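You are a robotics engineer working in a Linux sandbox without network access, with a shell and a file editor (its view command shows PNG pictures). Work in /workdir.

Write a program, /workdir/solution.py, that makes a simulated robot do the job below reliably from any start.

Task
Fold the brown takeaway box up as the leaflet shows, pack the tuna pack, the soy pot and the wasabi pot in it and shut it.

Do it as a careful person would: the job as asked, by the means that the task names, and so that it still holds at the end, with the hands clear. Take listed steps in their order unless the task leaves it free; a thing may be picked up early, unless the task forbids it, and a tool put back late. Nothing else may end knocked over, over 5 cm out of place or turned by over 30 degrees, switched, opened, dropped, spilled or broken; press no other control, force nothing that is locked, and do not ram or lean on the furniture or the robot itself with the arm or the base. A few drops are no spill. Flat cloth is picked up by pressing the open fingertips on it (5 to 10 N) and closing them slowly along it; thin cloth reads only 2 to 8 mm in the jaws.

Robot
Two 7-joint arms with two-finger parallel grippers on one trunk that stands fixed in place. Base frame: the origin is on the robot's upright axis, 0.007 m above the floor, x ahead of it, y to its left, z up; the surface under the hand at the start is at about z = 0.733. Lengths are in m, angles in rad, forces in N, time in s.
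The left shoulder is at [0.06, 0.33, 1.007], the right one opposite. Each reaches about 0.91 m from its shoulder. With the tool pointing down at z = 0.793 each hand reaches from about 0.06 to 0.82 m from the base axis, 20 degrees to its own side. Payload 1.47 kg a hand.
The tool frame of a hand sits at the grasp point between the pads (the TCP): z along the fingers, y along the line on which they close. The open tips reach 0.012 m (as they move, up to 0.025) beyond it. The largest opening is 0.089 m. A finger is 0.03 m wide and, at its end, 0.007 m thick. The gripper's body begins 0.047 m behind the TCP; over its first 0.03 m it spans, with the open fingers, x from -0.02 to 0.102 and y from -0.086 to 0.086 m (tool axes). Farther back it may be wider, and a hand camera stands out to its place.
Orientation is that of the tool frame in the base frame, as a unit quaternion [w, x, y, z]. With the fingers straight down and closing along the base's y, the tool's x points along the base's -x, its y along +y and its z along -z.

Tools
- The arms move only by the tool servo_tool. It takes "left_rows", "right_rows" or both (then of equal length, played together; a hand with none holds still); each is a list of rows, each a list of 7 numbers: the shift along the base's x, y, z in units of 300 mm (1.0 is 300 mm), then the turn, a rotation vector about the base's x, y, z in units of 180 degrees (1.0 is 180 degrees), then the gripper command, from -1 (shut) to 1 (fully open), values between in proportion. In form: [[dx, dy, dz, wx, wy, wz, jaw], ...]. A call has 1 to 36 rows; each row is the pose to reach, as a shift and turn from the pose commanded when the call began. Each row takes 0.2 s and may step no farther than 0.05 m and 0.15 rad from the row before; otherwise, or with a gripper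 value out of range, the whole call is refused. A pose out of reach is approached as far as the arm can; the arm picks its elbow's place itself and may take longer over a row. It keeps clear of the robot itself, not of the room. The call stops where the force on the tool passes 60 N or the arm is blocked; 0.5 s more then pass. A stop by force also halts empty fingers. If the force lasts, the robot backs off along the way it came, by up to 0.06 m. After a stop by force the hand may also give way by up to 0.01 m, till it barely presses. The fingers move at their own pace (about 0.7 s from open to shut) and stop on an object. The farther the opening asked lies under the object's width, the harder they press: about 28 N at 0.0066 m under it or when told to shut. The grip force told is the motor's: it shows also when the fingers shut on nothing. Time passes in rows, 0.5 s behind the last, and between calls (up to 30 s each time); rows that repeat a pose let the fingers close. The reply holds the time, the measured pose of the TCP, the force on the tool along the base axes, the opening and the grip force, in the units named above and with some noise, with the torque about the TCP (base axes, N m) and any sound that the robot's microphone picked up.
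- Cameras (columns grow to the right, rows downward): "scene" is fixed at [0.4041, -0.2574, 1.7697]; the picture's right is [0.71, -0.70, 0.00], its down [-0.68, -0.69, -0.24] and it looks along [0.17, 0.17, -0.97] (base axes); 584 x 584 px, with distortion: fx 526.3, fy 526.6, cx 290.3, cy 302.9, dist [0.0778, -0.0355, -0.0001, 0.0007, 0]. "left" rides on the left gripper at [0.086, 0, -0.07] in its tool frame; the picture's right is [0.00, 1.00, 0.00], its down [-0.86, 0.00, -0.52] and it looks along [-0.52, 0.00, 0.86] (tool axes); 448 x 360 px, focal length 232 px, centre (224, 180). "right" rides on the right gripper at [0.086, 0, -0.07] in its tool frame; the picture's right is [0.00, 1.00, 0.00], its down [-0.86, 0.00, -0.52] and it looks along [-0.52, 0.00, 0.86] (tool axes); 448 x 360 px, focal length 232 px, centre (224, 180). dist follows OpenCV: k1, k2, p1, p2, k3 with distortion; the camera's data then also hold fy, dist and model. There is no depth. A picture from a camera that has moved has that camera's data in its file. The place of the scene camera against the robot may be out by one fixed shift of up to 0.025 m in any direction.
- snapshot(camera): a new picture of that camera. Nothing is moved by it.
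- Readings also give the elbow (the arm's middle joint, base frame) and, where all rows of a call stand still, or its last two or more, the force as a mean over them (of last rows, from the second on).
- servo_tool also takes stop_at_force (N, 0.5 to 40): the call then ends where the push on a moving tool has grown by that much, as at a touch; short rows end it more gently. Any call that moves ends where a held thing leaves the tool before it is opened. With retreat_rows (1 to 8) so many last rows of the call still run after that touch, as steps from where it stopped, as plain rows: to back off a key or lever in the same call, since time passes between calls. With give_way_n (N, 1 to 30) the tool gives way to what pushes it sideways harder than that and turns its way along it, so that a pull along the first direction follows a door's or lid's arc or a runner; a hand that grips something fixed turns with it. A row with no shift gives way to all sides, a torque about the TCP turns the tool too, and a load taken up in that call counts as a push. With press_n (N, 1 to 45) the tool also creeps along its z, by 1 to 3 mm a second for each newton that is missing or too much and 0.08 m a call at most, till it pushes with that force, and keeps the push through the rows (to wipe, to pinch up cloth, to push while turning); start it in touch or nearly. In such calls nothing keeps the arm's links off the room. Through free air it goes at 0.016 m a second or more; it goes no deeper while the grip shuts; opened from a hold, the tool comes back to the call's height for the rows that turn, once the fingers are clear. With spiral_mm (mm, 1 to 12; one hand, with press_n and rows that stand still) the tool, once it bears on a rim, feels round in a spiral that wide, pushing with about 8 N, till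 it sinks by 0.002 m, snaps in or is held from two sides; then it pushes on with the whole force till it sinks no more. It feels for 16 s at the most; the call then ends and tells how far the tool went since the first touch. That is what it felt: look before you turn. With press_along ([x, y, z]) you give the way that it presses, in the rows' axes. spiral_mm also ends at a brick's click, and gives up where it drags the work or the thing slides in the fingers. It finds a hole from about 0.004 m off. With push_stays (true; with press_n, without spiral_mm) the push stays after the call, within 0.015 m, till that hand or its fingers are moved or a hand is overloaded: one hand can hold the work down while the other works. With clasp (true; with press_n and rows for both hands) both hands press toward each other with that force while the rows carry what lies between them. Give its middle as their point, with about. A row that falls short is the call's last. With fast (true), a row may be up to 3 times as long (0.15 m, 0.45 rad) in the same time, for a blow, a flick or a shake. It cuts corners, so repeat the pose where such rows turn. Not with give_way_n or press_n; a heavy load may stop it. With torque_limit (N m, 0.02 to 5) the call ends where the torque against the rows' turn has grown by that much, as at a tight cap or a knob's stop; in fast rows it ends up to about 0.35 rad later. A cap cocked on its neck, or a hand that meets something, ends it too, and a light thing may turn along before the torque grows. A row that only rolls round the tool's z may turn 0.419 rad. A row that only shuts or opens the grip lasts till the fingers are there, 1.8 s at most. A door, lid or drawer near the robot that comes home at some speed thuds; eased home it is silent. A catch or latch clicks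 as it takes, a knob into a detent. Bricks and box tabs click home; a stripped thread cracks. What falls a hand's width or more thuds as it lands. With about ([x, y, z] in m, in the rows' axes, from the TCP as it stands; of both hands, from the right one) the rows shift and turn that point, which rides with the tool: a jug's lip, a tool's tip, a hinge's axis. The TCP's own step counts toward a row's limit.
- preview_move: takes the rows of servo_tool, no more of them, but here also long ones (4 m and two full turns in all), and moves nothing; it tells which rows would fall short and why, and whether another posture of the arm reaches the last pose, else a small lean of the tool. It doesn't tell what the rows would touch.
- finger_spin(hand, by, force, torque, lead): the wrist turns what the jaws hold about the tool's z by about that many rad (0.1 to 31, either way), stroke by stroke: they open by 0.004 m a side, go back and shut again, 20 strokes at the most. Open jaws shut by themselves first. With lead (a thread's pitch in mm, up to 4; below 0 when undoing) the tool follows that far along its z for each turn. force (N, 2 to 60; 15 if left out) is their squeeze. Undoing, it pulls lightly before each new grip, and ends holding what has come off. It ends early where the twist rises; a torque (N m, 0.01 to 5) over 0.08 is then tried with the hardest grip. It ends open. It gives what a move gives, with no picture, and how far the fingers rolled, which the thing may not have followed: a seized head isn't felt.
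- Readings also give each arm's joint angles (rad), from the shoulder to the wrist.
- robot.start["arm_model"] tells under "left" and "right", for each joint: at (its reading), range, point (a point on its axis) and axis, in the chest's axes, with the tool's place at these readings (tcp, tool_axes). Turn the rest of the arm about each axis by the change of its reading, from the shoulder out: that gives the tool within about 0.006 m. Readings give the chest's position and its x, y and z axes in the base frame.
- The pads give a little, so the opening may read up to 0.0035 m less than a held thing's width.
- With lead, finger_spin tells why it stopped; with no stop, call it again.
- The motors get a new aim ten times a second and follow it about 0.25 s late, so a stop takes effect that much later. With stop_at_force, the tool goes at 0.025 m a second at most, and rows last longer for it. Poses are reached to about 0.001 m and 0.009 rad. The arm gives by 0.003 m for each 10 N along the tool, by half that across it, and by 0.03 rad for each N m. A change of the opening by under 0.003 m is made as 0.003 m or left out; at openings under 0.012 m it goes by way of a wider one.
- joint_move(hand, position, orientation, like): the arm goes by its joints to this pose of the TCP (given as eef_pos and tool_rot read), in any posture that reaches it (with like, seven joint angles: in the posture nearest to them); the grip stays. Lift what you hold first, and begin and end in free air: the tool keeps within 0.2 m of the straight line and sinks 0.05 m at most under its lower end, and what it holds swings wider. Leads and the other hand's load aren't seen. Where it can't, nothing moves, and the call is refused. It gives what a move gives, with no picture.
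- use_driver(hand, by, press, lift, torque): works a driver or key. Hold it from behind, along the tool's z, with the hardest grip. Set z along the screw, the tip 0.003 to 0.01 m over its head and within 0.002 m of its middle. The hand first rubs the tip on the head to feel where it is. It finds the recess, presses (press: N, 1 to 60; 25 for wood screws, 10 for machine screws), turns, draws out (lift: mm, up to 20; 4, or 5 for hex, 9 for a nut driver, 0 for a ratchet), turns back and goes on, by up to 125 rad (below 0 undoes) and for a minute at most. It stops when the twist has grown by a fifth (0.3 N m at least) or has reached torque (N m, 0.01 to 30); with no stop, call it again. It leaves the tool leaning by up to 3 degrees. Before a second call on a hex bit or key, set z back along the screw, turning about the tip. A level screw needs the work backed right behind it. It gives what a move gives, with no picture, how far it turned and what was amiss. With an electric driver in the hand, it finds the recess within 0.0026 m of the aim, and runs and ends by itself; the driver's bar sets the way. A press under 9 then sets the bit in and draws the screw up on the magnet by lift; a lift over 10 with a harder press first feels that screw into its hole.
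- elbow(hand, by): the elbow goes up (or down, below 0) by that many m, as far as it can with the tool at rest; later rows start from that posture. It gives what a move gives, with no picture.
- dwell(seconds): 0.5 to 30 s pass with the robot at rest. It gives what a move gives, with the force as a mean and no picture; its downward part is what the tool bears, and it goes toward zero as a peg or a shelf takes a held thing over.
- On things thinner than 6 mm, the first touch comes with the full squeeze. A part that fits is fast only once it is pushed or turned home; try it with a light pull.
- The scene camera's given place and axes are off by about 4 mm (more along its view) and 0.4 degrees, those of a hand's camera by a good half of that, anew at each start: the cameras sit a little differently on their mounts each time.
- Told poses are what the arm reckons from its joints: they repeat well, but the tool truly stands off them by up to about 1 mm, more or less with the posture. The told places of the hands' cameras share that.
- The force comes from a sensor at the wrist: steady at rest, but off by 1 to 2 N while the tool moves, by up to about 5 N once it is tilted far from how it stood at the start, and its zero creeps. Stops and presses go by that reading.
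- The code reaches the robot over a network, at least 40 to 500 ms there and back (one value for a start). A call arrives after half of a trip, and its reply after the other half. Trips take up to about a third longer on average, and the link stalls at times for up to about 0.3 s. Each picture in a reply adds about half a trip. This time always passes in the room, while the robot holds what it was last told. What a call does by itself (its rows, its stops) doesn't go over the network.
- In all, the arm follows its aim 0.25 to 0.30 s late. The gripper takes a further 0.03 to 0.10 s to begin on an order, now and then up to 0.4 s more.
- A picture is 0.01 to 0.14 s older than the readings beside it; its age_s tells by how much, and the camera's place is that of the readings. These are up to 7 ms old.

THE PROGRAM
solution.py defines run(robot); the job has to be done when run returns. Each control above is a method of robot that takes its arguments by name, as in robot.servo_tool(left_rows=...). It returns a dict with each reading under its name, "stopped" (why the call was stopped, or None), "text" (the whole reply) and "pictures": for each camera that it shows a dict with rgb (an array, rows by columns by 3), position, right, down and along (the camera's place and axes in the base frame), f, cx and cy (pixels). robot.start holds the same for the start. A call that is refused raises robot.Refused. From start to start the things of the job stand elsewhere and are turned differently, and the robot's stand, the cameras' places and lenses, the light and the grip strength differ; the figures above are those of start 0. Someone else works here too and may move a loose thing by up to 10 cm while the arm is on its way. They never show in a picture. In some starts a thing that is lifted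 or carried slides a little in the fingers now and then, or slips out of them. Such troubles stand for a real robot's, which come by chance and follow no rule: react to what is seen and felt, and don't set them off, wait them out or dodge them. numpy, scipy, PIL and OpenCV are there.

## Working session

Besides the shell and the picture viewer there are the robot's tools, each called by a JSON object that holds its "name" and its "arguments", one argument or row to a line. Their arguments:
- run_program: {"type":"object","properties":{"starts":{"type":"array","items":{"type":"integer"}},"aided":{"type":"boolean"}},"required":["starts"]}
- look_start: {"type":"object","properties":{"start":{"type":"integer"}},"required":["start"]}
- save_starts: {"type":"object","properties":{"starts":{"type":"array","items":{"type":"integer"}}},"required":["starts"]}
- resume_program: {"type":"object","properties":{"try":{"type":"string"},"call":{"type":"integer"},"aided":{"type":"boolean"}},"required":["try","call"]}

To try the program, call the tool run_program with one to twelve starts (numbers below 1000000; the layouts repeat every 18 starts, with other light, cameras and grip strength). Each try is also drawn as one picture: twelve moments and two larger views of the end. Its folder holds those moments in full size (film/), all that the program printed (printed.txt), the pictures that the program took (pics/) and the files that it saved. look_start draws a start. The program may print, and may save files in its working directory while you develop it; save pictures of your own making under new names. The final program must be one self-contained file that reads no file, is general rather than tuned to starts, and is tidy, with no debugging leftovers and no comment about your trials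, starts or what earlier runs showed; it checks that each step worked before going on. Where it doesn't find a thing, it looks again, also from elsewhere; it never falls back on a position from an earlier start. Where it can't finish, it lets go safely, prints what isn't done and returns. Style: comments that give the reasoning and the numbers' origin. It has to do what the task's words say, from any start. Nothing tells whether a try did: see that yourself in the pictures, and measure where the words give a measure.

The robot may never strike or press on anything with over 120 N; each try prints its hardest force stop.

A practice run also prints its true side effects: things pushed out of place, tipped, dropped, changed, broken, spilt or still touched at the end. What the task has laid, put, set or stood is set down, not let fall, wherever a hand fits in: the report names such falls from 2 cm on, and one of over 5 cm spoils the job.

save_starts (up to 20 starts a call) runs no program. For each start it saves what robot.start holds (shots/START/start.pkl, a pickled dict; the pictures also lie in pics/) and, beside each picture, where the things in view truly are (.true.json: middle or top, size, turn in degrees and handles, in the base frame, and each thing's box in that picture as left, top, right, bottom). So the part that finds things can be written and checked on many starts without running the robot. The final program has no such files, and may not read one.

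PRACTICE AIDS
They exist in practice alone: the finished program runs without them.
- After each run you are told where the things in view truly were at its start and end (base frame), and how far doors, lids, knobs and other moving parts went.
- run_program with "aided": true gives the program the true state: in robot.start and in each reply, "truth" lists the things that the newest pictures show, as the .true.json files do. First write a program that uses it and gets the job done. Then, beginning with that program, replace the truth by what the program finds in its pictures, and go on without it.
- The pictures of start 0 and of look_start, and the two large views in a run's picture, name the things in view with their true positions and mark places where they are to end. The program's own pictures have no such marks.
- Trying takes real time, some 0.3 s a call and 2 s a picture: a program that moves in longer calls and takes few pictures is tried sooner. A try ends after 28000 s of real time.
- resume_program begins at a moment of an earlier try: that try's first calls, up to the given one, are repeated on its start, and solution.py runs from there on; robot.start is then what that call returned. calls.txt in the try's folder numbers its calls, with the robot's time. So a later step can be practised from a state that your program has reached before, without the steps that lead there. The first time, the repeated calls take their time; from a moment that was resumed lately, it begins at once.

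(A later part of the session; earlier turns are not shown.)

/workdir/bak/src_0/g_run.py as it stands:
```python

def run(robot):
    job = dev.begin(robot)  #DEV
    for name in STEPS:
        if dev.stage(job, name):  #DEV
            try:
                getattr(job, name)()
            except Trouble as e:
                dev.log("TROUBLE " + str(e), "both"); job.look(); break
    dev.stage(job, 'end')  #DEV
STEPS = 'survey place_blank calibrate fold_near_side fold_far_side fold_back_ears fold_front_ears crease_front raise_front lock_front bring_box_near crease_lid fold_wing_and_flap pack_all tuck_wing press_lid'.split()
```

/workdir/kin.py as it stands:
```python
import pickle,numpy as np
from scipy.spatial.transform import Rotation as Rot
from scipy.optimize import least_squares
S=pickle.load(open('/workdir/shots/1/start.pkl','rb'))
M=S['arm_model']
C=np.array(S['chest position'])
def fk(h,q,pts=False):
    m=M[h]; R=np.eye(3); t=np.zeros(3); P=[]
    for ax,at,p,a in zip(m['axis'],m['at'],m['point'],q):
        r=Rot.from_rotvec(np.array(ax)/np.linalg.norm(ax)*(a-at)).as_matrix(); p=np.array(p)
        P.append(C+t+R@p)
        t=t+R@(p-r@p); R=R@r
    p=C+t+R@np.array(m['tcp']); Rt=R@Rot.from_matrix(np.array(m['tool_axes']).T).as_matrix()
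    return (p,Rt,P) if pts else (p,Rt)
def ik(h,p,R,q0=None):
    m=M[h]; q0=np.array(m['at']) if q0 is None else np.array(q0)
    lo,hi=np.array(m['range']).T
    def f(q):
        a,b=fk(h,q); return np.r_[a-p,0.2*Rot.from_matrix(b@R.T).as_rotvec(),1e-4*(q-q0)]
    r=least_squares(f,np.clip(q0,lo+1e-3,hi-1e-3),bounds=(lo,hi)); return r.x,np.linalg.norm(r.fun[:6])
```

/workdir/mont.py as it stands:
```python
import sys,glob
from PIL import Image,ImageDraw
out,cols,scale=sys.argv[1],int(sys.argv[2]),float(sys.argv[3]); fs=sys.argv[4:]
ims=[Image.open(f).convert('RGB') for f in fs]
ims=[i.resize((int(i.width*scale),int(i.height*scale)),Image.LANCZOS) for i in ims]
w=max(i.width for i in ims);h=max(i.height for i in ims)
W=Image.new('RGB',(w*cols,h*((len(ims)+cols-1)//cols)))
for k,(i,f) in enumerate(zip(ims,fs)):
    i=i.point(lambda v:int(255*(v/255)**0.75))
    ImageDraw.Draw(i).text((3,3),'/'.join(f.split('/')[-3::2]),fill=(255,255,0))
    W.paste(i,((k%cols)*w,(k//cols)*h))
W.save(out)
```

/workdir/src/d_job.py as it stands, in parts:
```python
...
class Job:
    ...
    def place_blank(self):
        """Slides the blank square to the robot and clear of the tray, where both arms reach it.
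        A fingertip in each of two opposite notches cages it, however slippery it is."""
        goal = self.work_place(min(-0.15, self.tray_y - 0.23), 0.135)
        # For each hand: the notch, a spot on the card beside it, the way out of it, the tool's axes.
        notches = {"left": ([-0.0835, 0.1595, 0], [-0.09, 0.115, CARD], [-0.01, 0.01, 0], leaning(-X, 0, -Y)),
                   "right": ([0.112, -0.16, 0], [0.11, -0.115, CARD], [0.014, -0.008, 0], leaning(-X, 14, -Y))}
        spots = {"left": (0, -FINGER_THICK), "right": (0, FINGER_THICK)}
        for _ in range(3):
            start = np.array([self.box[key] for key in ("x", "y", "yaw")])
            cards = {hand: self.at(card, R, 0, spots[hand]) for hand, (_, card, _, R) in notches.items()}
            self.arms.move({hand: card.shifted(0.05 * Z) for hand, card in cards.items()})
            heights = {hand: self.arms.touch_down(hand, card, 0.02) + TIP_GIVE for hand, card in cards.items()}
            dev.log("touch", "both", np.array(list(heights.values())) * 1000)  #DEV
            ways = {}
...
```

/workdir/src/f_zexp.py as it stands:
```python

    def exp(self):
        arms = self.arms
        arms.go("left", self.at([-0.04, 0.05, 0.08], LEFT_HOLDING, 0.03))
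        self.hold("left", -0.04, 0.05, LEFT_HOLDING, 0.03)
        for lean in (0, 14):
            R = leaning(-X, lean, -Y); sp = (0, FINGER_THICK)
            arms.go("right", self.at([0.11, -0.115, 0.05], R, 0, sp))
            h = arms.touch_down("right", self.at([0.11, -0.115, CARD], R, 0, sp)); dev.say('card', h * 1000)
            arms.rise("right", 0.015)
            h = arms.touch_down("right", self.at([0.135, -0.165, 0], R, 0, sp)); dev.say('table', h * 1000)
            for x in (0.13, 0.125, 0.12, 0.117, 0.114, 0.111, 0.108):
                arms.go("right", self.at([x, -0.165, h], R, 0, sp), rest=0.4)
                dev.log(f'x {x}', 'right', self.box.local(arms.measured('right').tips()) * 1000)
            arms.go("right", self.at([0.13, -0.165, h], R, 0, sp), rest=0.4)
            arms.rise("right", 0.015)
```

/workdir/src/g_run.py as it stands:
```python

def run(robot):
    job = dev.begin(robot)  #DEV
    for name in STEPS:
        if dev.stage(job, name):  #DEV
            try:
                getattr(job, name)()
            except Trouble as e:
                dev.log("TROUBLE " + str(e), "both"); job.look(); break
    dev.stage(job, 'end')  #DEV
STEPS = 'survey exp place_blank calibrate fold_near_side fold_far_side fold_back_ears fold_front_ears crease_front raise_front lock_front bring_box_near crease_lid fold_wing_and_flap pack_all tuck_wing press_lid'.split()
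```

{"name": "resume_program", "arguments": {
  "try": "046_start64",
  "call": 6,
  "aided": true
}}

```text
start 64: the program ran to its end; ended at 68 s after 35 calls; force stops 0; side effects: takeaway is still touched; picture: runs/047_start64/film.png
truly, at the start (base frame, m): brown takeaway box middle [0.492, -0.196, 0.746], turned -180.0 degrees; tuna pack middle [0.492, 0.07, 0.759], turned 14.0 degrees; brown takeaway box inside top [0.492, -0.198, 0.747], turned -180.0 degrees; soy pot middle [0.476, 0.136, 0.759], turned 14.0 degrees; wasabi pot middle [0.459, 0.204, 0.759], turned 14.0 degrees; brown takeaway box back wall middle [0.493, -0.314, 0.746], turned to 0.0 degrees (shut 90.0, open 0.0); brown takeaway box left back ear middle [0.605, -0.313, 0.746], turned to 0.1 degrees (shut 90.0, open 0.0); brown takeaway box right back ear middle [0.381, -0.313, 0.746], turned to 0.1 degrees (shut 90.0, open 0.0); brown takeaway box left side middle [0.605, -0.196, 0.746], turned to 0.0 degrees (shut 90.0, open 0.0); brown takeaway box right side middle [0.38, -0.196, 0.746], turned to 0.0 degrees (shut 90.0, open 0.0); brown takeaway box lid middle [0.493, -0.426, 0.746], turned to -0.0 degrees (shut 90.0, open 0.0); grinder nut middle [0.461, 0.352, 0.902], turned -87.0 degrees; brown takeaway box left lid wing middle [0.595, -0.429, 0.746], turned to 0.0 degrees (shut 90.0, open 0.0); brown takeaway box right lid wing middle [0.391, -0.429, 0.746], turned to 0.0 degrees (shut 90.0, open 0.0); grinder head middle [0.461, 0.352, 0.873], turned -87.0 degrees; brown takeaway box front wall middle [0.492, -0.079, 0.746], turned to 0.1 degrees (shut 90.0, open 0.0)
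truly, at the end (base frame, m): brown takeaway box middle [0.491, -0.197, 0.746], turned 179.0 degrees; tuna pack middle [0.492, 0.07, 0.759], turned 14.0 degrees; brown takeaway box inside top [0.491, -0.199, 0.747], turned 179.0 degrees; soy pot middle [0.476, 0.136, 0.759], turned 14.0 degrees; wasabi pot middle [0.459, 0.204, 0.759], turned 14.0 degrees; brown takeaway box left back ear middle [0.601, -0.315, 0.746], turned to -0.0 degrees (shut 90.0, open 0.0); brown takeaway box front wall middle [0.492, -0.08, 0.746], turned to 0.1 degrees (shut 90.0, open 0.0); brown takeaway box left lid wing middle [0.589, -0.431, 0.746], turned to 0.0 degrees (shut 90.0, open 0.0); brown takeaway box right side middle [0.379, -0.196, 0.746], turned to 0.0 degrees (shut 90.0, open 0.0); brown takeaway box right front ear middle [0.38, -0.078, 0.746], turned to 0.0 degrees (shut 90.0, open 0.0); brown takeaway box wall top middle [0.493, -0.051, 0.746], turned to 0.0 degrees (shut 90.0, open 0.0); brown takeaway box inner wall middle [0.493, -0.022, 0.746], turned to -0.0 degrees (shut 90.0, open 0.0); brown takeaway box back wall middle [0.489, -0.314, 0.746], turned to -0.0 degrees (shut 90.0, open 0.0); brown takeaway box lid middle [0.487, -0.426, 0.746], turned to 0.0 degrees (shut 90.0, open 0.0); brown takeaway box left side middle [0.603, -0.199, 0.746], turned to 0.0 degrees (shut 90.0, open 0.0); brown takeaway box left front ear middle [0.604, -0.081, 0.746], turned to 0.0 degrees (shut 90.0, open 0.0)
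truly, parts that move: brown takeaway box back wall turns from 90 (shut) to 0 (open) degrees: 0 at the start, 0 to 0 on the way, -0 at the end; brown takeaway box left back ear turns from 90 (shut) to 0 (open) degrees: 0.1 at the start, 0 to 0.1 on the way, -0 at the end; brown takeaway box right back ear turns from 90 (shut) to 0 (open) degrees: 0.1 at the start, 0.1 to 0.1 on the way, 0.1 at the end; brown takeaway box left side turns from 90 (shut) to 0 (open) degrees: 0 at the start, 0 to 0 on the way, 0 at the end; brown takeaway box right side turns from 90 (shut) to 0 (open) degrees: 0 at the start, 0 to 0 on the way, 0 at the end; brown takeaway box lid turns from 90 (shut) to 0 (open) degrees: -0 at the start, -0 to -0 on the way, 0 at the end; brown takeaway box left lid wing turns from 90 (shut) to 0 (open) degrees: 0 at the start, 0 to 0 on the way, 0 at the end; brown takeaway box right lid wing turns from 90 (shut) to 0 (open) degrees: 0 at the start, 0 to 0 on the way, 0 at the end
```

```bash
cd /workdir && ./L
```

```text
runs/047_start64
== exp call 6 t 9.6 box(-0.3,1.0,0.1,-0.4) 
card -0.30116333163865416
table -0.40116333163864315
18 x 0.13 R e(-0,-0,0) F(0.0,0.1,0.3) w0.0 box(-0.3,1.0,0.1,-0.4)  [ 137.0627 -165.194    -0.3004]
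19 x 0.125 R e(-0,0,0) F(0.4,0.1,0.0) w0.0 box(-0.3,1.0,0.1,-0.4)  [ 132.0651 -164.857    -0.1004]
20 x 0.12 R e(-1,-0,0) F(0.3,0.2,0.0) w0.0 box(-0.3,1.0,0.1,-0.4)  [ 126.5637 -165.0163   -0.4004]
21 x 0.117 R e(-0,-0,0) F(0.2,0.1,0.1) w0.0 box(-0.3,1.0,0.1,-0.4)  [ 123.8623 -165.1963   -0.4004]
22 x 0.114 R e(0,-0,0) F(0.6,0.3,0.2) w0.0 box(-0.3,1.0,0.1,-0.4)  [ 121.3616 -165.2778   -0.3004]
23 x 0.111 R e(0,-0,0) F(-0.1,0.5,0.2) w0.0 box(-0.3,-0.0,0.1,-0.4)  [ 118.2625 -165.1549   -0.4004]
24 x 0.108 R e(0,1,0) F(0.0,0.5,0.2) w0.0 box(-1.3,-0.0,0.1,-1.4)  [ 115.2692 -164.2327   -0.2004]
card -1.2591791852523126
table -1.2591791852523126
33 x 0.13 R e(0,0,0) F(0.4,-0.1,-0.2) w0.0 box(-1.3,-0.0,0.1,-1.4)  [ 136.9703 -164.5654    0.6226]
34 x 0.125 R e(0,0,0) F(0.4,0.0,-0.1) w0.0 box(-1.3,-0.0,0.1,-1.4)  [ 131.8675 -164.9276    0.5226]
35 x 0.12 R e(-0,0,0) F(-0.1,-0.1,0.0) w0.0 box(-1.3,-0.0,0.1,-1.4)  [ 126.6676 -164.8891    0.4226]
36 x 0.117 R e(1,1,0) F(0.1,-0.5,0.2) w0.0 box(-1.3,-0.0,0.1,-1.4)  [ 124.2714 -164.3714    0.8226]
37 x 0.114 R e(0,0,0) F(0.3,-0.3,0.0) w0.0 box(-1.3,-0.0,0.1,-1.4)  [ 120.9692 -164.6469    0.6226]
38 x 0.111 R e(1,1,0) F(0.2,-0.3,-0.2) w0.0 box(-1.3,-0.0,0.1,-1.4)  [ 118.3707 -164.4972    0.6226]
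39 x 0.108 R e(0,1,0) F(0.6,-0.4,0.0) w0.0 box(-1.3,-0.0,0.1,-1.4)  [ 115.0709 -164.4033    0.5226]
== place_blank call 41 t 68.5 box(-1.3,-0.0,0.1,-1.4) 
```

```bash
cd /workdir && rm src/f_zexp.py && sed -i "s/^STEPS = 'survey exp place_blank/STEPS = 'survey place_blank/" src/g_run.py && python3 - <<'E'
s=open('src/d_job.py').read()
s=s.replace("[-0.0835, 0.1595, 0]","[-0.0855, 0.163, 0]").replace("[0.112, -0.16, 0]","[0.115, -0.163, 0]")
open('src/d_job.py','w').write(s)
E
./mk end
```

```text
(no output)
```

{"name": "run_program", "arguments": {
  "starts": [64,19,8],
  "aided": true
}}

```text
start 64: the program ran to its end; ended at 90 s after 45 calls; force stops 0; side effects: none; picture: runs/048_start64/film.png
truly, at the start (base frame, m): brown takeaway box middle [0.492, -0.196, 0.746], turned -180.0 degrees; tuna pack middle [0.492, 0.07, 0.759], turned 14.0 degrees; brown takeaway box inside top [0.492, -0.198, 0.747], turned -180.0 degrees; soy pot middle [0.476, 0.136, 0.759], turned 14.0 degrees; wasabi pot middle [0.459, 0.204, 0.759], turned 14.0 degrees; brown takeaway box back wall middle [0.493, -0.314, 0.746], turned to 0.0 degrees (shut 90.0, open 0.0); brown takeaway box left back ear middle [0.605, -0.313, 0.746], turned to 0.1 degrees (shut 90.0, open 0.0); brown takeaway box right back ear middle [0.381, -0.313, 0.746], turned to 0.1 degrees (shut 90.0, open 0.0); brown takeaway box left side middle [0.605, -0.196, 0.746], turned to 0.0 degrees (shut 90.0, open 0.0); brown takeaway box right side middle [0.38, -0.196, 0.746], turned to 0.0 degrees (shut 90.0, open 0.0); brown takeaway box lid middle [0.493, -0.426, 0.746], turned to -0.0 degrees (shut 90.0, open 0.0); grinder nut middle [0.461, 0.352, 0.902], turned -87.0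 degrees; brown takeaway box left lid wing middle [0.595, -0.429, 0.746], turned to 0.0 degrees (shut 90.0, open 0.0); brown takeaway box right lid wing middle [0.391, -0.429, 0.746], turned to 0.0 degrees (shut 90.0, open 0.0); grinder head middle [0.461, 0.352, 0.873], turned -87.0 degrees; brown takeaway box front wall middle [0.492, -0.079, 0.746], turned to 0.1 degrees (shut 90.0, open 0.0)
truly, at the end (base frame, m): brown takeaway box middle [0.475, -0.229, 0.746], turned -176.0 degrees; tuna pack middle [0.492, 0.07, 0.759], turned 14.0 degrees; brown takeaway box inside top [0.475, -0.231, 0.747], turned -176.0 degrees; soy pot middle [0.476, 0.136, 0.759], turned 14.0 degrees; wasabi pot middle [0.459, 0.204, 0.759], turned 14.0 degrees; brown takeaway box right lid wing middle [0.39, -0.468, 0.746], turned to 0.0 degrees (shut 90.0, open 0.0); brown takeaway box inner wall middle [0.462, -0.055, 0.746], turned to 0.0 degrees (shut 90.0, open 0.0); brown takeaway box wall top middle [0.464, -0.083, 0.746], turned to -0.0 degrees (shut 90.0, open 0.0); brown takeaway box front wall middle [0.466, -0.112, 0.746], turned to 0.0 degrees (shut 90.0, open 0.0); brown takeaway box right front ear middle [0.355, -0.12, 0.746], turned to -0.0 degrees (shut 90.0, open 0.0); brown takeaway box lid middle [0.491, -0.458, 0.746], turned to 0.0 degrees (shut 90.0, open 0.0); brown takeaway box lid flap middle [0.499, -0.565, 0.746], turned to 0.0 degrees (shut 90.0, open 0.0); brown takeaway box right back ear middle [0.372, -0.354, 0.746], turned to 0.0 degrees (shut 90.0, open 0.0); brown takeaway box left front ear middle [0.578, -0.104, 0.746], turned to 0.0 degrees (shut 90.0, open 0.0); brown takeaway box back wall middle [0.483, -0.346, 0.746], turned to -0.0 degrees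 (shut 90.0, open 0.0); brown takeaway box right side middle [0.363, -0.237, 0.746], turned to 0.0 degrees (shut 90.0, open 0.0)
truly, parts that move: brown takeaway box back wall turns from 90 (shut) to 0 (open) degrees: 0 at the start, 0 to 0 on the way, -0 at the end; brown takeaway box left back ear turns from 90 (shut) to 0 (open) degrees: 0.1 at the start, -0 to 0.1 on the way, 0 at the end; brown takeaway box right back ear turns from 90 (shut) to 0 (open) degrees: 0.1 at the start, 0 to 0.1 on the way, 0 at the end; brown takeaway box left side turns from 90 (shut) to 0 (open) degrees: 0 at the start, 0 to 0 on the way, 0 at the end; brown takeaway box right side turns from 90 (shut) to 0 (open) degrees: 0 at the start, 0 to 0 on the way, 0 at the end; brown takeaway box lid turns from 90 (shut) to 0 (open) degrees: -0 at the start, -0 to -0 on the way, 0 at the end; brown takeaway box left lid wing turns from 90 (shut) to 0 (open) degrees: 0 at the start, 0 to 0 on the way, -0 at the end; brown takeaway box right lid wing turns from 90 (shut) to 0 (open) degrees: 0 at the start, 0 to 0 on the way, 0 at the end

start 19: the program ran to its end; ended at 279 s after 153 calls; force stops 0; side effects: none; picture: runs/048_start19/film.png
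truly, at the start (base frame, m): brown takeaway box middle [0.523, -0.13, 0.746], turned 177.0 degrees; tuna pack middle [0.501, 0.191, 0.758], turned 39.0 degrees; brown takeaway box inside top [0.523, -0.132, 0.747], turned 177.0 degrees; soy pot middle [0.457, 0.244, 0.759], turned 39.0 degrees; wasabi pot middle [0.412, 0.3, 0.759], turned 39.0 degrees; grinder nut middle [0.415, 0.442, 0.911], turned -87.0 degrees; grinder head middle [0.415, 0.442, 0.88], turned -87.0 degrees; brown takeaway box right side middle [0.411, -0.125, 0.746], turned to 0.0 degrees (shut 90.0, open 0.0); order tray middle [0.457, 0.244, 0.748], turned 39.0 degrees; brown takeaway box right front ear middle [0.417, -0.007, 0.746], turned to -0.0 degrees (shut 90.0, open 0.0); grinder barrel middle [0.415, 0.442, 0.816], turned -87.0 degrees; brown takeaway box right back ear middle [0.406, -0.241, 0.746], turned to 0.1 degrees (shut 90.0, open 0.0); brown takeaway box front wall middle [0.529, -0.013, 0.746], turned to 0.1 degrees (shut 90.0, open 0.0); brown takeaway box wall top middle [0.531, 0.016, 0.746], turned to 0.0 degrees (shut 90.0, open 0.0); brown takeaway box inner wall middle [0.532, 0.044, 0.746], turned to 0.0 degrees (shut 90.0, open 0.0); brown takeaway box back wall middle [0.518, -0.247, 0.746], turned to 0.0 degrees (shut 90.0, open 0.0)
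truly, at the end (base frame, m): brown takeaway box middle [0.444, -0.151, 0.746], turned -180.0 degrees; brown takeaway box inside top [0.444, -0.153, 0.748], turned -180.0 degrees; wasabi pot middle [0.412, 0.3, 0.759], turned 39.0 degrees; brown takeaway box front wall middle [0.443, -0.034, 0.746], turned to 0.5 degrees (shut 90.0, open 0.0); brown takeaway box wall top middle [0.443, -0.005, 0.746], turned to -0.0 degrees (shut 90.0, open 0.0); brown takeaway box left back ear middle [0.557, -0.267, 0.747], turned to -0.0 degrees (shut 90.0, open 0.0); brown takeaway box left front ear middle [0.555, -0.033, 0.747], turned to -0.0 degrees (shut 90.0, open 0.0); brown takeaway box inner wall middle [0.442, 0.024, 0.747], turned to -0.0 degrees (shut 90.0, open 0.0); brown takeaway box left side middle [0.556, -0.15, 0.747], turned to 1.2 degrees (shut 90.0, open 0.0); brown takeaway box left lid wing middle [0.548, -0.383, 0.746], turned to 0.1 degrees (shut 90.0, open 0.0); brown takeaway box back wall middle [0.445, -0.268, 0.746], turned to -0.0 degrees (shut 90.0, open 0.0); brown takeaway box right front ear middle [0.333, -0.034, 0.755], turned to 0.6 degrees (shut 90.0, open 0.0); brown takeaway box lid middle [0.446, -0.38, 0.746], turned to 0.0 degrees (shut 90.0, open 0.0); brown takeaway box right side middle [0.333, -0.152, 0.755], turned to 20.9 degrees (shut 90.0, open 0.0); brown takeaway box right back ear middle [0.335, -0.269, 0.755], turned to 0.5 degrees (shut 90.0, open 0.0); brown takeaway box right lid wing middle [0.344, -0.384, 0.746], turned to 1.4 degrees (shut 90.0, open 0.0)
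truly, parts that move: brown takeaway box right side turns from 90 (shut) to 0 (open) degrees: 0 at the start, 0 to 42.7 on the way, 20.9 at the end; brown takeaway box right front ear turns from 90 (shut) to 0 (open) degrees: -0 at the start, -0 to 0.6 on the way, 0.6 at the end; brown takeaway box right back ear turns from 90 (shut) to 0 (open) degrees: 0.1 at the start, 0.1 to 0.6 on the way, 0.5 at the end; brown takeaway box front wall turns from 90 (shut) to 0 (open) degrees: 0.1 at the start, 0 to 5 on the way, 0.5 at the end; brown takeaway box wall top turns from 90 (shut) to 0 (open) degrees: 0 at the start, 0 to 0 on the way, -0 at the end; brown takeaway box inner wall turns from 90 (shut) to 0 (open) degrees: 0 at the start, 0 to 0 on the way, -0 at the end; brown takeaway box back wall turns from 90 (shut) to 0 (open) degrees: 0 at the start, 0 to 14.4 on the way, -0 at the end; brown takeaway box lid turns from 90 (shut) to 0 (open) degrees: -0 at the start, -0 to 6.2 on the way, 0 at the end

start 8: the program ran to its end; ended at 97 s after 57 calls; force stops 0; side effects: none; picture: runs/048_start8/film.png
truly, at the start (base frame, m): brown takeaway box middle [0.608, -0.201, 0.751], turned -175.0 degrees; tuna pack middle [0.591, 0.202, 0.763], turned -154.0 degrees; brown takeaway box inside top [0.608, -0.203, 0.752], turned -175.0 degrees; soy pot middle [0.622, 0.138, 0.764], turned -154.0 degrees; wasabi pot middle [0.654, 0.071, 0.764], turned -154.0 degrees; brown takeaway box right side middle [0.497, -0.212, 0.751], turned to 0.0 degrees (shut 90.0, open 0.0); brown takeaway box right front ear middle [0.486, -0.095, 0.751], turned to -0.0 degrees (shut 90.0, open 0.0); brown takeaway box right back ear middle [0.508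, -0.328, 0.751], turned to 0.1 degrees (shut 90.0, open 0.0); brown takeaway box front wall middle [0.597, -0.084, 0.751], turned to 0.1 degrees (shut 90.0, open 0.0); brown takeaway box wall top middle [0.595, -0.056, 0.751], turned to 0.0 degrees (shut 90.0, open 0.0); brown takeaway box back wall middle [0.619, -0.318, 0.751], turned to 0.0 degrees (shut 90.0, open 0.0); brown takeaway box inner wall middle [0.592, -0.027, 0.751], turned to 0.0 degrees (shut 90.0, open 0.0); order tray middle [0.622, 0.138, 0.753], turned -154.0 degrees; brown takeaway box right lid wing middle [0.529, -0.442, 0.751], turned to 0.0 degrees (shut 90.0, open 0.0); grinder nut middle [0.711, 0.317, 0.902], turned -98.0 degrees; grinder head middle [0.711, 0.317, 0.874], turned -98.0 degrees
truly, at the end (base frame, m): brown takeaway box middle [0.541, -0.249, 0.751], turned -180.0 degrees; tuna pack middle [0.591, 0.202, 0.763], turned -154.0 degrees; brown takeaway box inside top [0.541, -0.25, 0.752], turned -180.0 degrees; soy pot middle [0.622, 0.138, 0.764], turned -154.0 degrees; wasabi pot middle [0.654, 0.071, 0.764], turned -154.0 degrees; brown takeaway box left side middle [0.653, -0.248, 0.751], turned to 1.2 degrees (shut 90.0, open 0.0); brown takeaway box front wall middle [0.54, -0.131, 0.751], turned to 0.8 degrees (shut 90.0, open 0.0); brown takeaway box right back ear middle [0.43, -0.366, 0.758], turned to 0.2 degrees (shut 90.0, open 0.0); brown takeaway box left front ear middle [0.652, -0.131, 0.751], turned to -0.0 degrees (shut 90.0, open 0.0); brown takeaway box wall top middle [0.54, -0.103, 0.752], turned to 0.0 degrees (shut 90.0, open 0.0); brown takeaway box back wall middle [0.541, -0.366, 0.751], turned to -0.0 degrees (shut 90.0, open 0.0); brown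 takeaway box right lid wing middle [0.439, -0.482, 0.751], turned to 1.4 degrees (shut 90.0, open 0.0); brown takeaway box left back ear middle [0.653, -0.365, 0.751], turned to 0.1 degrees (shut 90.0, open 0.0); brown takeaway box right side middle [0.429, -0.249, 0.757], turned to 15.0 degrees (shut 90.0, open 0.0); brown takeaway box inner wall middle [0.54, -0.074, 0.752], turned to -0.0 degrees (shut 90.0, open 0.0); brown takeaway box right front ear middle [0.429, -0.132, 0.758], turned to 0.4 degrees (shut 90.0, open 0.0)
truly, parts that move: brown takeaway box right side turns from 90 (shut) to 0 (open) degrees: 0 at the start, 0 to 41.3 on the way, 15 at the end; brown takeaway box right front ear turns from 90 (shut) to 0 (open) degrees: -0 at the start, -0 to 0.4 on the way, 0.4 at the end; brown takeaway box right back ear turns from 90 (shut) to 0 (open) degrees: 0.1 at the start, 0.1 to 0.2 on the way, 0.2 at the end; brown takeaway box front wall turns from 90 (shut) to 0 (open) degrees: 0.1 at the start, -0 to 3.1 on the way, 0.8 at the end; brown takeaway box wall top turns from 90 (shut) to 0 (open) degrees: 0 at the start, 0 to 0 on the way, 0 at the end; brown takeaway box back wall turns from 90 (shut) to 0 (open) degrees: 0 at the start, 0 to 13.7 on the way, -0 at the end; brown takeaway box inner wall turns from 90 (shut) to 0 (open) degrees: 0 at the start, 0 to 0 on the way, -0 at the end; brown takeaway box right lid wing turns from 90 (shut) to 0 (open) degrees: 0 at the start, 0 to 1.4 on the way, 1.4 at the end
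```

```bash
cd /workdir; ./L
```

```text
runs/048_start19
== survey call 0 t 0.0 box(-27.0,-30.0,4.5,-3.0) 
6  LOC (0.521,-0.130,-2.2) box(2.4,0.5,2.1,-0.8) l141/165 r156/242
    tuna pack [0.4958 0.1893] [95.7 45.8] [-5.2 -1.7 -1.6] [0.095, 0.046, 0.02] 0.0
    wasabi pot [0.4045 0.3015] [49. 47.] [-7.5  1.5 -2.6] [0.048, 0.048, 0.021] 
    soy pot [0.451 0.244] [48. 46.] [-6.   0.  -2.6] [0.048, 0.048, 0.021] 
front (np.float64(0.20000000000000007), np.float64(-0.05999999999999972)) tray 0.09297162518010142
== place_blank call 6 t 9.3 box(2.4,0.5,2.1,-0.8) 
11 touch L e(0,0,0) F(0.0,-0.1,0.4) w0.0 R e(0,0,0) F(-0.3,-0.3,0.4) w0.0 box(3.4,0.5,2.1,-0.8)  [2.3828 1.6248]
12 caged L e(-0,0,0) F(0.0,-0.2,0.1) w0.0 R e(0,-0,0) F(0.1,-0.2,0.0) w0.0 box(3.4,-0.4,2.1,-0.8) 
13 dragged L e(-1,0,0) F(-0.3,0.1,-0.1) w0.0 R e(0,-0,2) F(0.5,-0.1,4.2) w0.0 box(-65.8,-22.1,0.1,2.2) 
18  LOC (0.451,-0.150,0.5) box(2.5,0.0,0.1,-0.5) l80/105 r88/115 s33/55 +-(0.2,0.2,0.06)
goal [ 0.429 -0.15   0.   ]
23 touch L e(0,0,0) F(-0.2,0.2,0.2) w0.0 R e(0,0,0) F(-0.3,0.1,0.6) w0.0 box(2.5,0.0,0.1,-0.5)  [ 0.679 -0.379]
24 caged L e(0,0,-1) F(-0.3,0.2,0.1) w0.0 R e(0,-0,0) F(0.0,-0.1,0.2) w0.0 box(2.5,-1.0,0.1,-0.5) 
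25 dragged L e(-0,-0,-0) F(-0.2,0.5,0.3) w0.0 R e(0,0,2) F(1.5,0.0,3.1) w0.0 box(-15.5,-0.8,-0.0,-0.5) 
30  LOC (0.434,-0.151,0.1) box(2.1,-0.1,-0.0,-0.1) l81/105 r132/156 s25/53 +-(0.2,0.2,0.06)
goal [ 0.429 -0.15   0.   ]
== calibrate call 30 t 66.3 box(2.1,-0.1,-0.0,-0.1) 
42  LOC (0.436,-0.150,-0.5) box(-0.3,-0.6,0.2,0.5) l124/139 r188/195 s283/291 l89/103 r105/109 s233/252 l96/112 r170/176 s235/245
1.0018919170320784 {'scene': array([ 2.3,  5. , 19.1, 10.6,  5.8,  6.2]), 'left': array([-0.7, -4.2, -3.1,  0.7,  1.1,  1.2]), 'right': array([ 1.5, -0.1, -3.2, -2.5, -5.5, -5.9])}
== fold_near_side call 42 t 78.9 box(-0.3,-0.6,0.2,0.5) 
52 peel push L e(-4,-9,21) F(-5.8,-0.2,19.4) w0.0 R e(0,-0,1) F(0.6,-0.2,2.5) w80.9 box(0.7,-2.6,0.2,0.5) 
53 peel 15 R e(0,-0,0) F(-0.3,0.0,-0.2) w79.9 box(0.7,-2.6,0.2,0.5) 
61  LOC (0.437,-0.151,-0.3) box(-0.3,-0.9,0.2,0.3) l131/141 r199/213 s184/189 +-(0.2,0.2,0.05) ns:-2/-0
68 bend 50 R e(1,0,0) F(-0.1,-0.1,-0.3) w0.0 box(1.7,-1.9,0.2,-0.7) 
71 bend peak R e(2,-0,1) F(-0.2,0.1,-0.1) w0.0 box(1.7,-1.9,0.2,-0.7) 
72 bend rest box(1.7,-1.9,0.2,-0.7) 
76  LOC (0.439,-0.152,-0.5) box(-0.1,-0.4,0.2,-0.5) l157/166 r173/184 s170/176 +-(0.1,0.2,0.04) ns:-0/0
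86 peel push L e(-3,-9,21) F(-6.6,-0.1,19.2) w0.0 R e(7,-1,3) F(11.1,0.0,0.2) w82.8 box(-0.1,-1.4,1.2,0.5) 
87 peel 15 R e(6,-1,3) F(9.9,0.4,1.3) w82.3 box(-3.1,-1.4,21.1,0.5,tilt 14) bac=4 fs=6 fro=2 ns=14
88 peel 30 R e(6,-1,5) F(9.1,-0.3,3.5) w82.8 box(-11.1,-1.5,41.1,0.5,tilt 28) bac=8 fs=8 lid=3 ns=28 nw=2
89 peel 44 R e(6,-0,6) F(8.8,-0.8,5.9) w83.3 box(-22.1,-1.6,58.1,0.5,tilt 42) bac=14 fs=10 lid=6 ns=41 nw=4
97  LOC (0.439,-0.152,-0.6) box(-0.1,-1.2,0.2,-0.4) l124/142 r194/213 s169/183 +-(0.1,0.2,0.05) ns:13/15
105 bend 50 R e(-0,-0,0) F(0.2,0.0,0.2) w0.0 box(5.9,-1.1,0.2,0.6) bac=0 fs=1 lid=0 ns=20 nw=1
108 bend peak R e(-0,-0,1) F(0.1,-0.1,0.1) w0.0 box(5.9,-1.1,0.2,0.6) 
109 bend rest box(5.9,-1.1,0.2,0.6) 
113  LOC (0.443,-0.151,0.1) box(-0.1,-0.7,0.2,-0.1) l142/163 r180/184 s164/177 +-(0.1,0.2,0.04) ns:18/20
123 peel push L e(-5,-7,20) F(-6.2,-1.8,18.6) w0.0 R e(7,-2,3) F(11.6,0.2,0.4) w82.1 box(-1.1,-1.7,2.2,-0.1,tilt 2) ns=2
125 peel 15 R e(5,-2,3) F(9.6,-2.5,1.8) w82.1 box(-5.1,-1.7,24.1,-0.1,tilt 16) bac=5 ns=16
126 peel 30 R e(4,-2,5) F(9.0,-2.4,3.6) w82.1 box(-14.0,-1.6,44.1,-0.1,tilt 30) bac=9 fs=4 fro=4 lid=4 ns=30
127 peel 44 R e(5,-1,5) F(8.8,-2.6,5.4) w82.3 box(-25.0,-1.6,59.1,-0.1,tilt 43) bac=14 fs=9 lid=6 ns=42 nw=4
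135  LOC (0.441,-0.151,-0.4) box(-0.5,-0.9,0.2,0.4) l113/130 r196/216 s165/178 +-(0.1,0.2,0.05) ns:13/16
142 bend 50 R e(-1,1,0) F(0.0,-0.1,-0.3) w0.0 box(4.5,-0.8,0.2,0.4) bac=0 fs=1 fro=0 lid=0 ns=21 nw=1
145 bend peak R e(-1,2,0) F(0.1,0.0,0.0) w0.0 box(3.5,-0.8,0.2,0.4) 
146 bend rest box(3.5,-0.8,0.2,0.4) 
150  LOC (0.444,-0.150,0.4) box(-0.1,-0.5,0.2,-0.4) l147/165 r176/185 s166/178 +-(0.1,0.2,0.04) ns:20/21
150 TROUBLE the near side would not come up L e(-0,0,0) F(0.0,-0.3,-0.2) w50.4 R e(-0,0,-0) F(0.3,0.0,0.0) w0.0 box(-0.1,-0.5,0.2,-0.4) 
== end call 153 t 276.8 box(-0.1,-0.5,0.2,-0.4) ns=21
runs/048_start64
== survey call 0 t 0.0 box(-58.0,-96.0,4.5,0.0) 
6  LOC (0.492,-0.197,0.4) box(-0.3,1.0,0.1,-0.4) l111/134 r297/303
    tuna pack [0.4904 0.0708] [99.5 44.4] [-1.6  0.8 -0.6] [0.101, 0.048, 0.021] 1.1
    wasabi pot [0.456  0.2065] [42. 39.] [-3.   2.5 -0.6] [0.045, 0.045, 0.021] 
    soy pot [0.4753 0.1367] [40.7 39.4] [-0.7  0.7 -0.6] [0.045, 0.045, 0.021] 
front (np.float64(0.2560000000000001), np.float64(-0.05999999999999972)) tray -0.0033565157034936254
== place_blank call 6 t 9.2 box(-0.3,1.0,0.1,-0.4) 
11 touch L e(-0,0,0) F(0.2,-0.1,0.2) w0.0 R e(0,0,0) F(-0.2,-0.2,0.7) w0.0 box(-0.3,1.0,0.1,-0.4)  [-0.3272 -0.3852]
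12 caged L e(-1,0,-0) F(0.2,0.4,0.0) w0.0 R e(-1,0,-1) F(0.0,-0.1,0.0) w0.0 box(-0.3,-1.0,0.1,-0.4) 
13 dragged L e(-0,1,-0) F(-0.5,1.8,0.0) w0.0 R e(0,0,2) F(1.1,0.6,3.7) w0.0 box(-17.5,-29.9,0.5,3.6) 
18  LOC (0.480,-0.226,3.3) box(-4.7,-0.8,0.5,0.7) l28/37 r51/88 s124/172 +-(0.2,0.3,0.06)
goal [ 0.46   -0.2334  0.    ]
23 touch L e(0,0,0) F(0.0,0.0,0.0) w0.0 R e(0,0,0) F(0.4,0.3,0.1) w0.0 box(-4.7,-0.8,0.5,0.7)  [-0.171 -0.029]
24 caged L e(0,-0,2) F(-1.6,1.5,4.0) w0.0 R e(-1,-0,0) F(0.3,0.1,-0.1) w0.0 box(-4.8,-1.8,0.5,0.7) 
25 dragged L e(0,1,0) F(0.0,0.2,-0.1) w0.0 R e(1,0,2) F(0.6,0.7,2.8) w0.0 box(-4.8,-1.8,0.6,0.7) 
30  LOC (0.475,-0.228,4.1) box(0.0,0.2,0.6,-0.1) l84/123 r150/153 s13/68 +-(0.2,0.3,0.05)
goal [ 0.46   -0.2334  0.    ]
35 touch L e(-0,0,0) F(-0.3,0.0,0.4) w0.0 R e(0,0,0) F(-0.2,-0.2,0.6) w0.0 box(0.0,0.2,0.6,-0.1)  [-0.171  0.071]
36 caged L e(-0,0,0) F(-0.2,-0.2,0.1) w0.0 R e(-1,-0,0) F(0.0,-0.2,0.2) w0.0 box(-0.0,-0.8,0.6,-0.1) 
37 dragged L e(-0,-1,-0) F(-0.2,0.1,-0.1) w0.0 R e(0,-0,2) F(0.4,0.4,3.1) w0.0 box(-0.0,-0.8,0.6,-0.1) 
42  LOC (0.480,-0.228,3.4) box(-4.9,-1.2,0.6,0.6) l26/33 r51/82 s125/168 +-(0.2,0.3,0.07)
goal [ 0.46   -0.2334  0.    ]
42 TROUBLE the blank would not slide to the work place L e(-0,-0,-0) F(-0.3,0.0,0.2) w0.0 R e(-1,-0,-0) F(0.0,-0.1,0.1) w0.0 box(-4.9,-1.2,0.6,0.6) 
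== end call 45 t 89.1 box(-4.9,-1.2,0.6,0.6) 
runs/048_start8
== survey call 0 t 0.0 box(58.0,-101.0,9.5,5.0) 
6  LOC (0.605,-0.200,5.4) box(3.2,-1.8,1.5,-0.4) l126/129 r306/320
    tuna pack [0.587  0.2017] [95.3 44.8] [-4.  -0.3 -1. ] [0.096, 0.046, 0.02] 0.2
    wasabi pot [0.652 0.07 ] [42.4 39.6] [-2. -1. -2.] [0.045, 0.045, 0.022] 
    soy pot [0.6172 0.1365] [44.6 40.4] [-4.8 -1.5 -2. ] [0.045, 0.045, 0.022] 
front (np.float64(0.4320000000000003), np.float64(0.13000000000000045)) tray -0.016948082673226755
== place_blank call 6 t 9.3 box(3.2,-1.8,1.5,-0.4) 
11 touch L e(-0,0,0) F(-0.4,0.2,0.1) w0.0 R e(0,0,0) F(0.2,-0.2,0.5) w0.0 box(4.2,-1.9,1.5,-0.4)  [1.5024 0.3444]
12 caged L e(0,-0,-0) F(-0.4,0.2,0.0) w0.0 R e(-0,0,-0) F(0.2,0.1,0.4) w0.0 box(1.3,-0.6,1.5,-0.4) 
13 dragged L e(-0,-0,0) F(-0.2,0.2,-0.2) w0.0 R e(0,1,2) F(1.4,0.8,3.6) w0.0 box(-66.9,-41.3,0.5,-5.4) 
18  LOC (0.539,-0.245,0.0) box(3.3,-1.6,0.5,-0.0) l63/99 r179/186 s5/12 +-(0.2,0.2,0.06)
goal [ 0.5349 -0.2469  0.    ]
== calibrate call 18 t 38.3 box(3.3,-1.6,0.5,-0.0) 
30  LOC (0.542,-0.246,-0.1) box(-0.1,-0.7,0.7,0.1) l93/113 r182/190 s216/234 l65/81 r103/109 s237/250 l78/96 r152/157 s209/217
1.0040872584288463 {'scene': array([-5.4, 12.9,  7.7,  4.5, -7.7,  6.5]), 'left': array([-0.7, -3.2, -3.6,  0.4, -0.6,  3. ]), 'right': array([ 2.7, -2.4, -1.5,  0.8, -4. ,  1.2])}
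== fold_near_side call 30 t 51.0 box(-0.1,-0.7,0.7,0.1) 
40 peel push L e(-0,-9,29) F(-7.3,1.9,18.5) w0.0 R e(6,-1,3) F(11.1,-0.7,0.0) w82.5 box(-1.1,-4.6,0.7,0.1) 
41 peel 15 R e(5,-1,3) F(10.1,-0.7,1.2) w82.5 box(-3.1,-4.6,20.6,0.1,tilt 14) bac=4 fs=6 fro=2 ns=14
42 peel 30 R e(5,-1,4) F(9.9,-0.3,3.6) w82.5 box(-11.0,-4.7,41.5,0.1,tilt 28) bac=8 fs=8 ns=28
43 peel 44 R e(5,0,5) F(8.8,0.1,6.1) w82.8 box(-23.0,-3.7,58.4,0.1,tilt 42) bac=14 fs=10 ns=41
51  LOC (0.541,-0.248,0.1) box(-0.1,-1.3,0.7,-0.1) l117/130 r146/176 s170/185 +-(0.2,0.2,0.05) ns:18/15
54 TROUBLE the left hand met nothing where it was to touch down L e(3,-3,15) F(0.2,0.2,0.5) w29.6 R e(1,-0,-1) F(0.4,-0.2,0.4) w0.0 box(-0.1,-1.3,0.7,-0.1) bac=-0 fs=1 ns=15
== end call 57 t 96.0 box(-0.1,-1.3,0.7,-0.1) ns=15
```

```bash
cd /workdir && cat t_reach.py | head -40; python3 - <<'E'
import pickle,numpy as np
from kin import *
np.set_printoptions(precision=3,suppress=True,linewidth=200)
print(M['left'])
T=pickle.load(open('runs/048_start8/trace.pkl','rb'))
for n,r,a in T[-16:]:
    q=r['left_joint angles']; p,R,P=fk('left',q,True)
    print(n,r['t'],q,r['left_eef_pos'],np.linalg.norm(P[5]-P[1]).round(3))
E
```

```text
exec(open('dev/lib.py').read().split("LOG=")[0])
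SH={'left':np.array([0.06,0.33,1.007]),'right':np.array([0.06,-0.33,1.007])}
def stretch(h,p,R):
    d=p-R[:,2]*0.247-SH[h]; a=d@R[:,2]; r=np.sqrt(d@d-a*a); return np.hypot(a,r-0.076)
for az in (0,30):
 for t in (0,10,20,35,45,55):
  row=[]
  for x in (0.40,0.45,0.5,0.55,0.6,0.65,0.7):
    R=rot(Z,az)@frame([0,-sind(t),-cosd(t)],-Y)
    for y in np.arange(0.3,-0.6,-0.01):
        if stretch('left',at([x,y,0.735],R,0.03)[0],R)>0.635: break
    row.append(float(round(y+0.01,2)))
  print(az,t,row)
{'at': [1.47445, -0.84945, -0.99815, 2.14536, -0.68207, 1.55299, -2.44957], 'range': [[-3.05433, 3.05433], [-2.02458, 2.05949], [-3.05433, 3.05433], [-0.05236, 3.15905], [-3.05433, 3.05433], [-1.65806, 3.10669], [-3.05433, 3.05433]], 'point': [[0.06, 0.33, 0.0], [0.06, 0.33, 0.0], [0.0389, 0.549, 0.1935], [0.0846, 0.5345, 0.2149], [0.3804, 0.3533, 0.269], [0.3804, 0.3533, 0.269], [0.4389, 0.3047, 0.172]], 'axis': [[0.0, 0.0, -1.0], [0.9954, 0.0961, 0.0], [0.0722, -0.7474, -0.6604], [0.4859, 0.6046, -0.6311], [-0.7704, 0.6374, 0.0174], [0.6374, 0.7705, -0.001], [0.0004, 0.001, 1.0]], 'slides': [False, False, False, False, False, False, False], 'tcp': [0.4389, 0.3046, 0.0222], 'tool_axes': [[-1.0, -0.0008, 0.0004], [-0.0008, 1.0, -0.001], [-0.0004, -0.001, -1.0]]}
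36 65.5 [0.824, 0.775, 0.211, 1.99, 0.124, -0.424, -0.269] [0.4266, -0.2332, 0.7791] 0.456
37 67.4 [0.824, 0.773, 0.209, 1.991, 0.124, -0.424, -0.269] [0.4263, -0.233, 0.7796] 0.456
38 68.8 [0.824, 0.773, 0.211, 1.991, 0.122, -0.426, -0.269] [0.4261, -0.2335, 0.7798] 0.456
39 70.5 [0.808, 0.785, 0.225, 1.984, 0.106, -0.436, -0.267] [0.4268, -0.2351, 0.7792] 0.457
40 71.8 [0.803, 0.789, 0.229, 1.988, 0.099, -0.452, -0.267] [0.4267, -0.2349, 0.7791] 0.456
41 73.9 [0.805, 0.789, 0.229, 1.99, 0.099, -0.456, -0.267] [0.427, -0.2347, 0.7792] 0.456
42 75.6 [0.805, 0.789, 0.229, 1.99, 0.101, -0.456, -0.267] [0.4269, -0.2346, 0.7793] 0.456
43 77.1 [0.805, 0.789, 0.227, 1.99, 0.101, -0.456, -0.267] [0.4269, -0.2346, 0.7793] 0.456
44 80.0 [0.805, 0.789, 0.229, 1.99, 0.099, -0.456, -0.267] [0.4269, -0.2346, 0.7793] 0.456
45 81.9 [0.803, 0.791, 0.229, 1.988, 0.098, -0.456, -0.267] [0.4272, -0.2347, 0.7791] 0.456
46 83.6 [0.824, 0.775, 0.211, 1.99, 0.12, -0.429, -0.267] [0.4275, -0.2338, 0.7805] 0.456
47 85.3 [0.824, 0.668, 0.211, 2.018, 0.134, -0.374, -0.262] [0.43, -0.237, 0.8252] 0.449
48 87.2 [0.749, 0.536, 0.248, 2.096, 0.108, -0.29, -0.251] [0.4347, -0.2137, 0.8608] 0.431
52 90.1 [0.117, 1.222, 0.958, 1.302, -0.344, 0.45, -0.901] [0.5844, -0.2331, 0.8312] 0.584
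53 91.5 [0.124, 1.262, 0.944, 1.3, -0.349, 0.419, -0.92] [0.5832, -0.2327, 0.807] 0.585
54 96.0 [0.14, 1.314, 0.932, 1.274, -0.354, 0.396, -0.948] [0.5838, -0.2329, 0.7803] 0.588
```

```bash
cd /workdir && sed -n 50,56p runs/048_start8/calls.txt | cut -c1-400; python3 - <<'E'
import pickle,numpy as np
T=pickle.load(open('runs/048_start8/trace.pkl','rb'))
for n,r,a in T[-2:]: print(n,r)
E
ls runs/048_start8/pics | tail -6; python3 mont.py v/m.png 3 1 $(ls runs/048_start8/pics/*.png | tail -3)
```

```text
50 87.7 s snapshot
51 87.9 s snapshot
52 90.1 s servo_tool
53 91.5 s servo_tool
54 96.0 s servo_tool
55 96.1 s snapshot
56 96.4 s snapshot
53 {'t': 91.5, 'left_eef_pos': [0.5832, -0.2327, 0.807], 'left_tool_rot': [0.276, 0.652, -0.649, 0.278], 'left_ft_force': [0.1, 0.0, -0.3], 'left_mean force': [0.13, -0.14, -0.63], 'left_ft_torque': [-0.02, 0.01, -0.01], 'left_opening': 0.0296, 'left_finger_force': 0.2, 'left_joint angles': [0.124, 1.262, 0.944, 1.3, -0.349, 0.419, -0.92], 'left_elbow': [0.3408, 0.2521, 1.0671], 'right_eef_pos': [0.4114, -0.4086, 0.8733], 'right_tool_rot': [0.001, -0.705, 0.709, -0.001], 'right_ft_force': [-0.1, 0.2, 0.5], 'right_mean force': [-0.09, 0.19, 0.41], 'right_ft_torque': [-0.03, -0.02, -0.01], 'right_opening': 0.0, 'right_finger_force': 23.3, 'right_joint angles': [0.099, -0.241, -0.319, 2.574, -0.105, 0.796, 1.436], 'right_elbow': [0.0397, -0.349, 1.3029]}
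54 {'t': 96.0, 'left_eef_pos': [0.5838, -0.2329, 0.7803], 'left_tool_rot': [0.276, 0.652, -0.649, 0.278], 'left_ft_force': [0.3, 0.2, 0.2], 'left_ft_torque': [-0.01, 0.04, -0.03], 'left_opening': 0.0296, 'left_finger_force': 0.0, 'left_joint angles': [0.14, 1.314, 0.932, 1.274, -0.354, 0.396, -0.948], 'left_elbow': [0.3429, 0.248, 1.051], 'right_eef_pos': [0.4113, -0.4086, 0.8733], 'right_tool_rot': [0.001, -0.705, 0.709, -0.001], 'right_ft_force': [-0.1, 0.2, 0.4], 'right_ft_torque': [-0.03, -0.02, 0.0], 'right_opening': 0.0, 'right_finger_force': 23.0, 'right_joint angles': [0.098, -0.241, -0.319, 2.574, -0.105, 0.796, 1.436], 'right_elbow': [0.0397, -0.349, 1.3029]}
068_left.json
068_left.png
069_right.json
069_right.png
070_scene.json
070_scene.png
```

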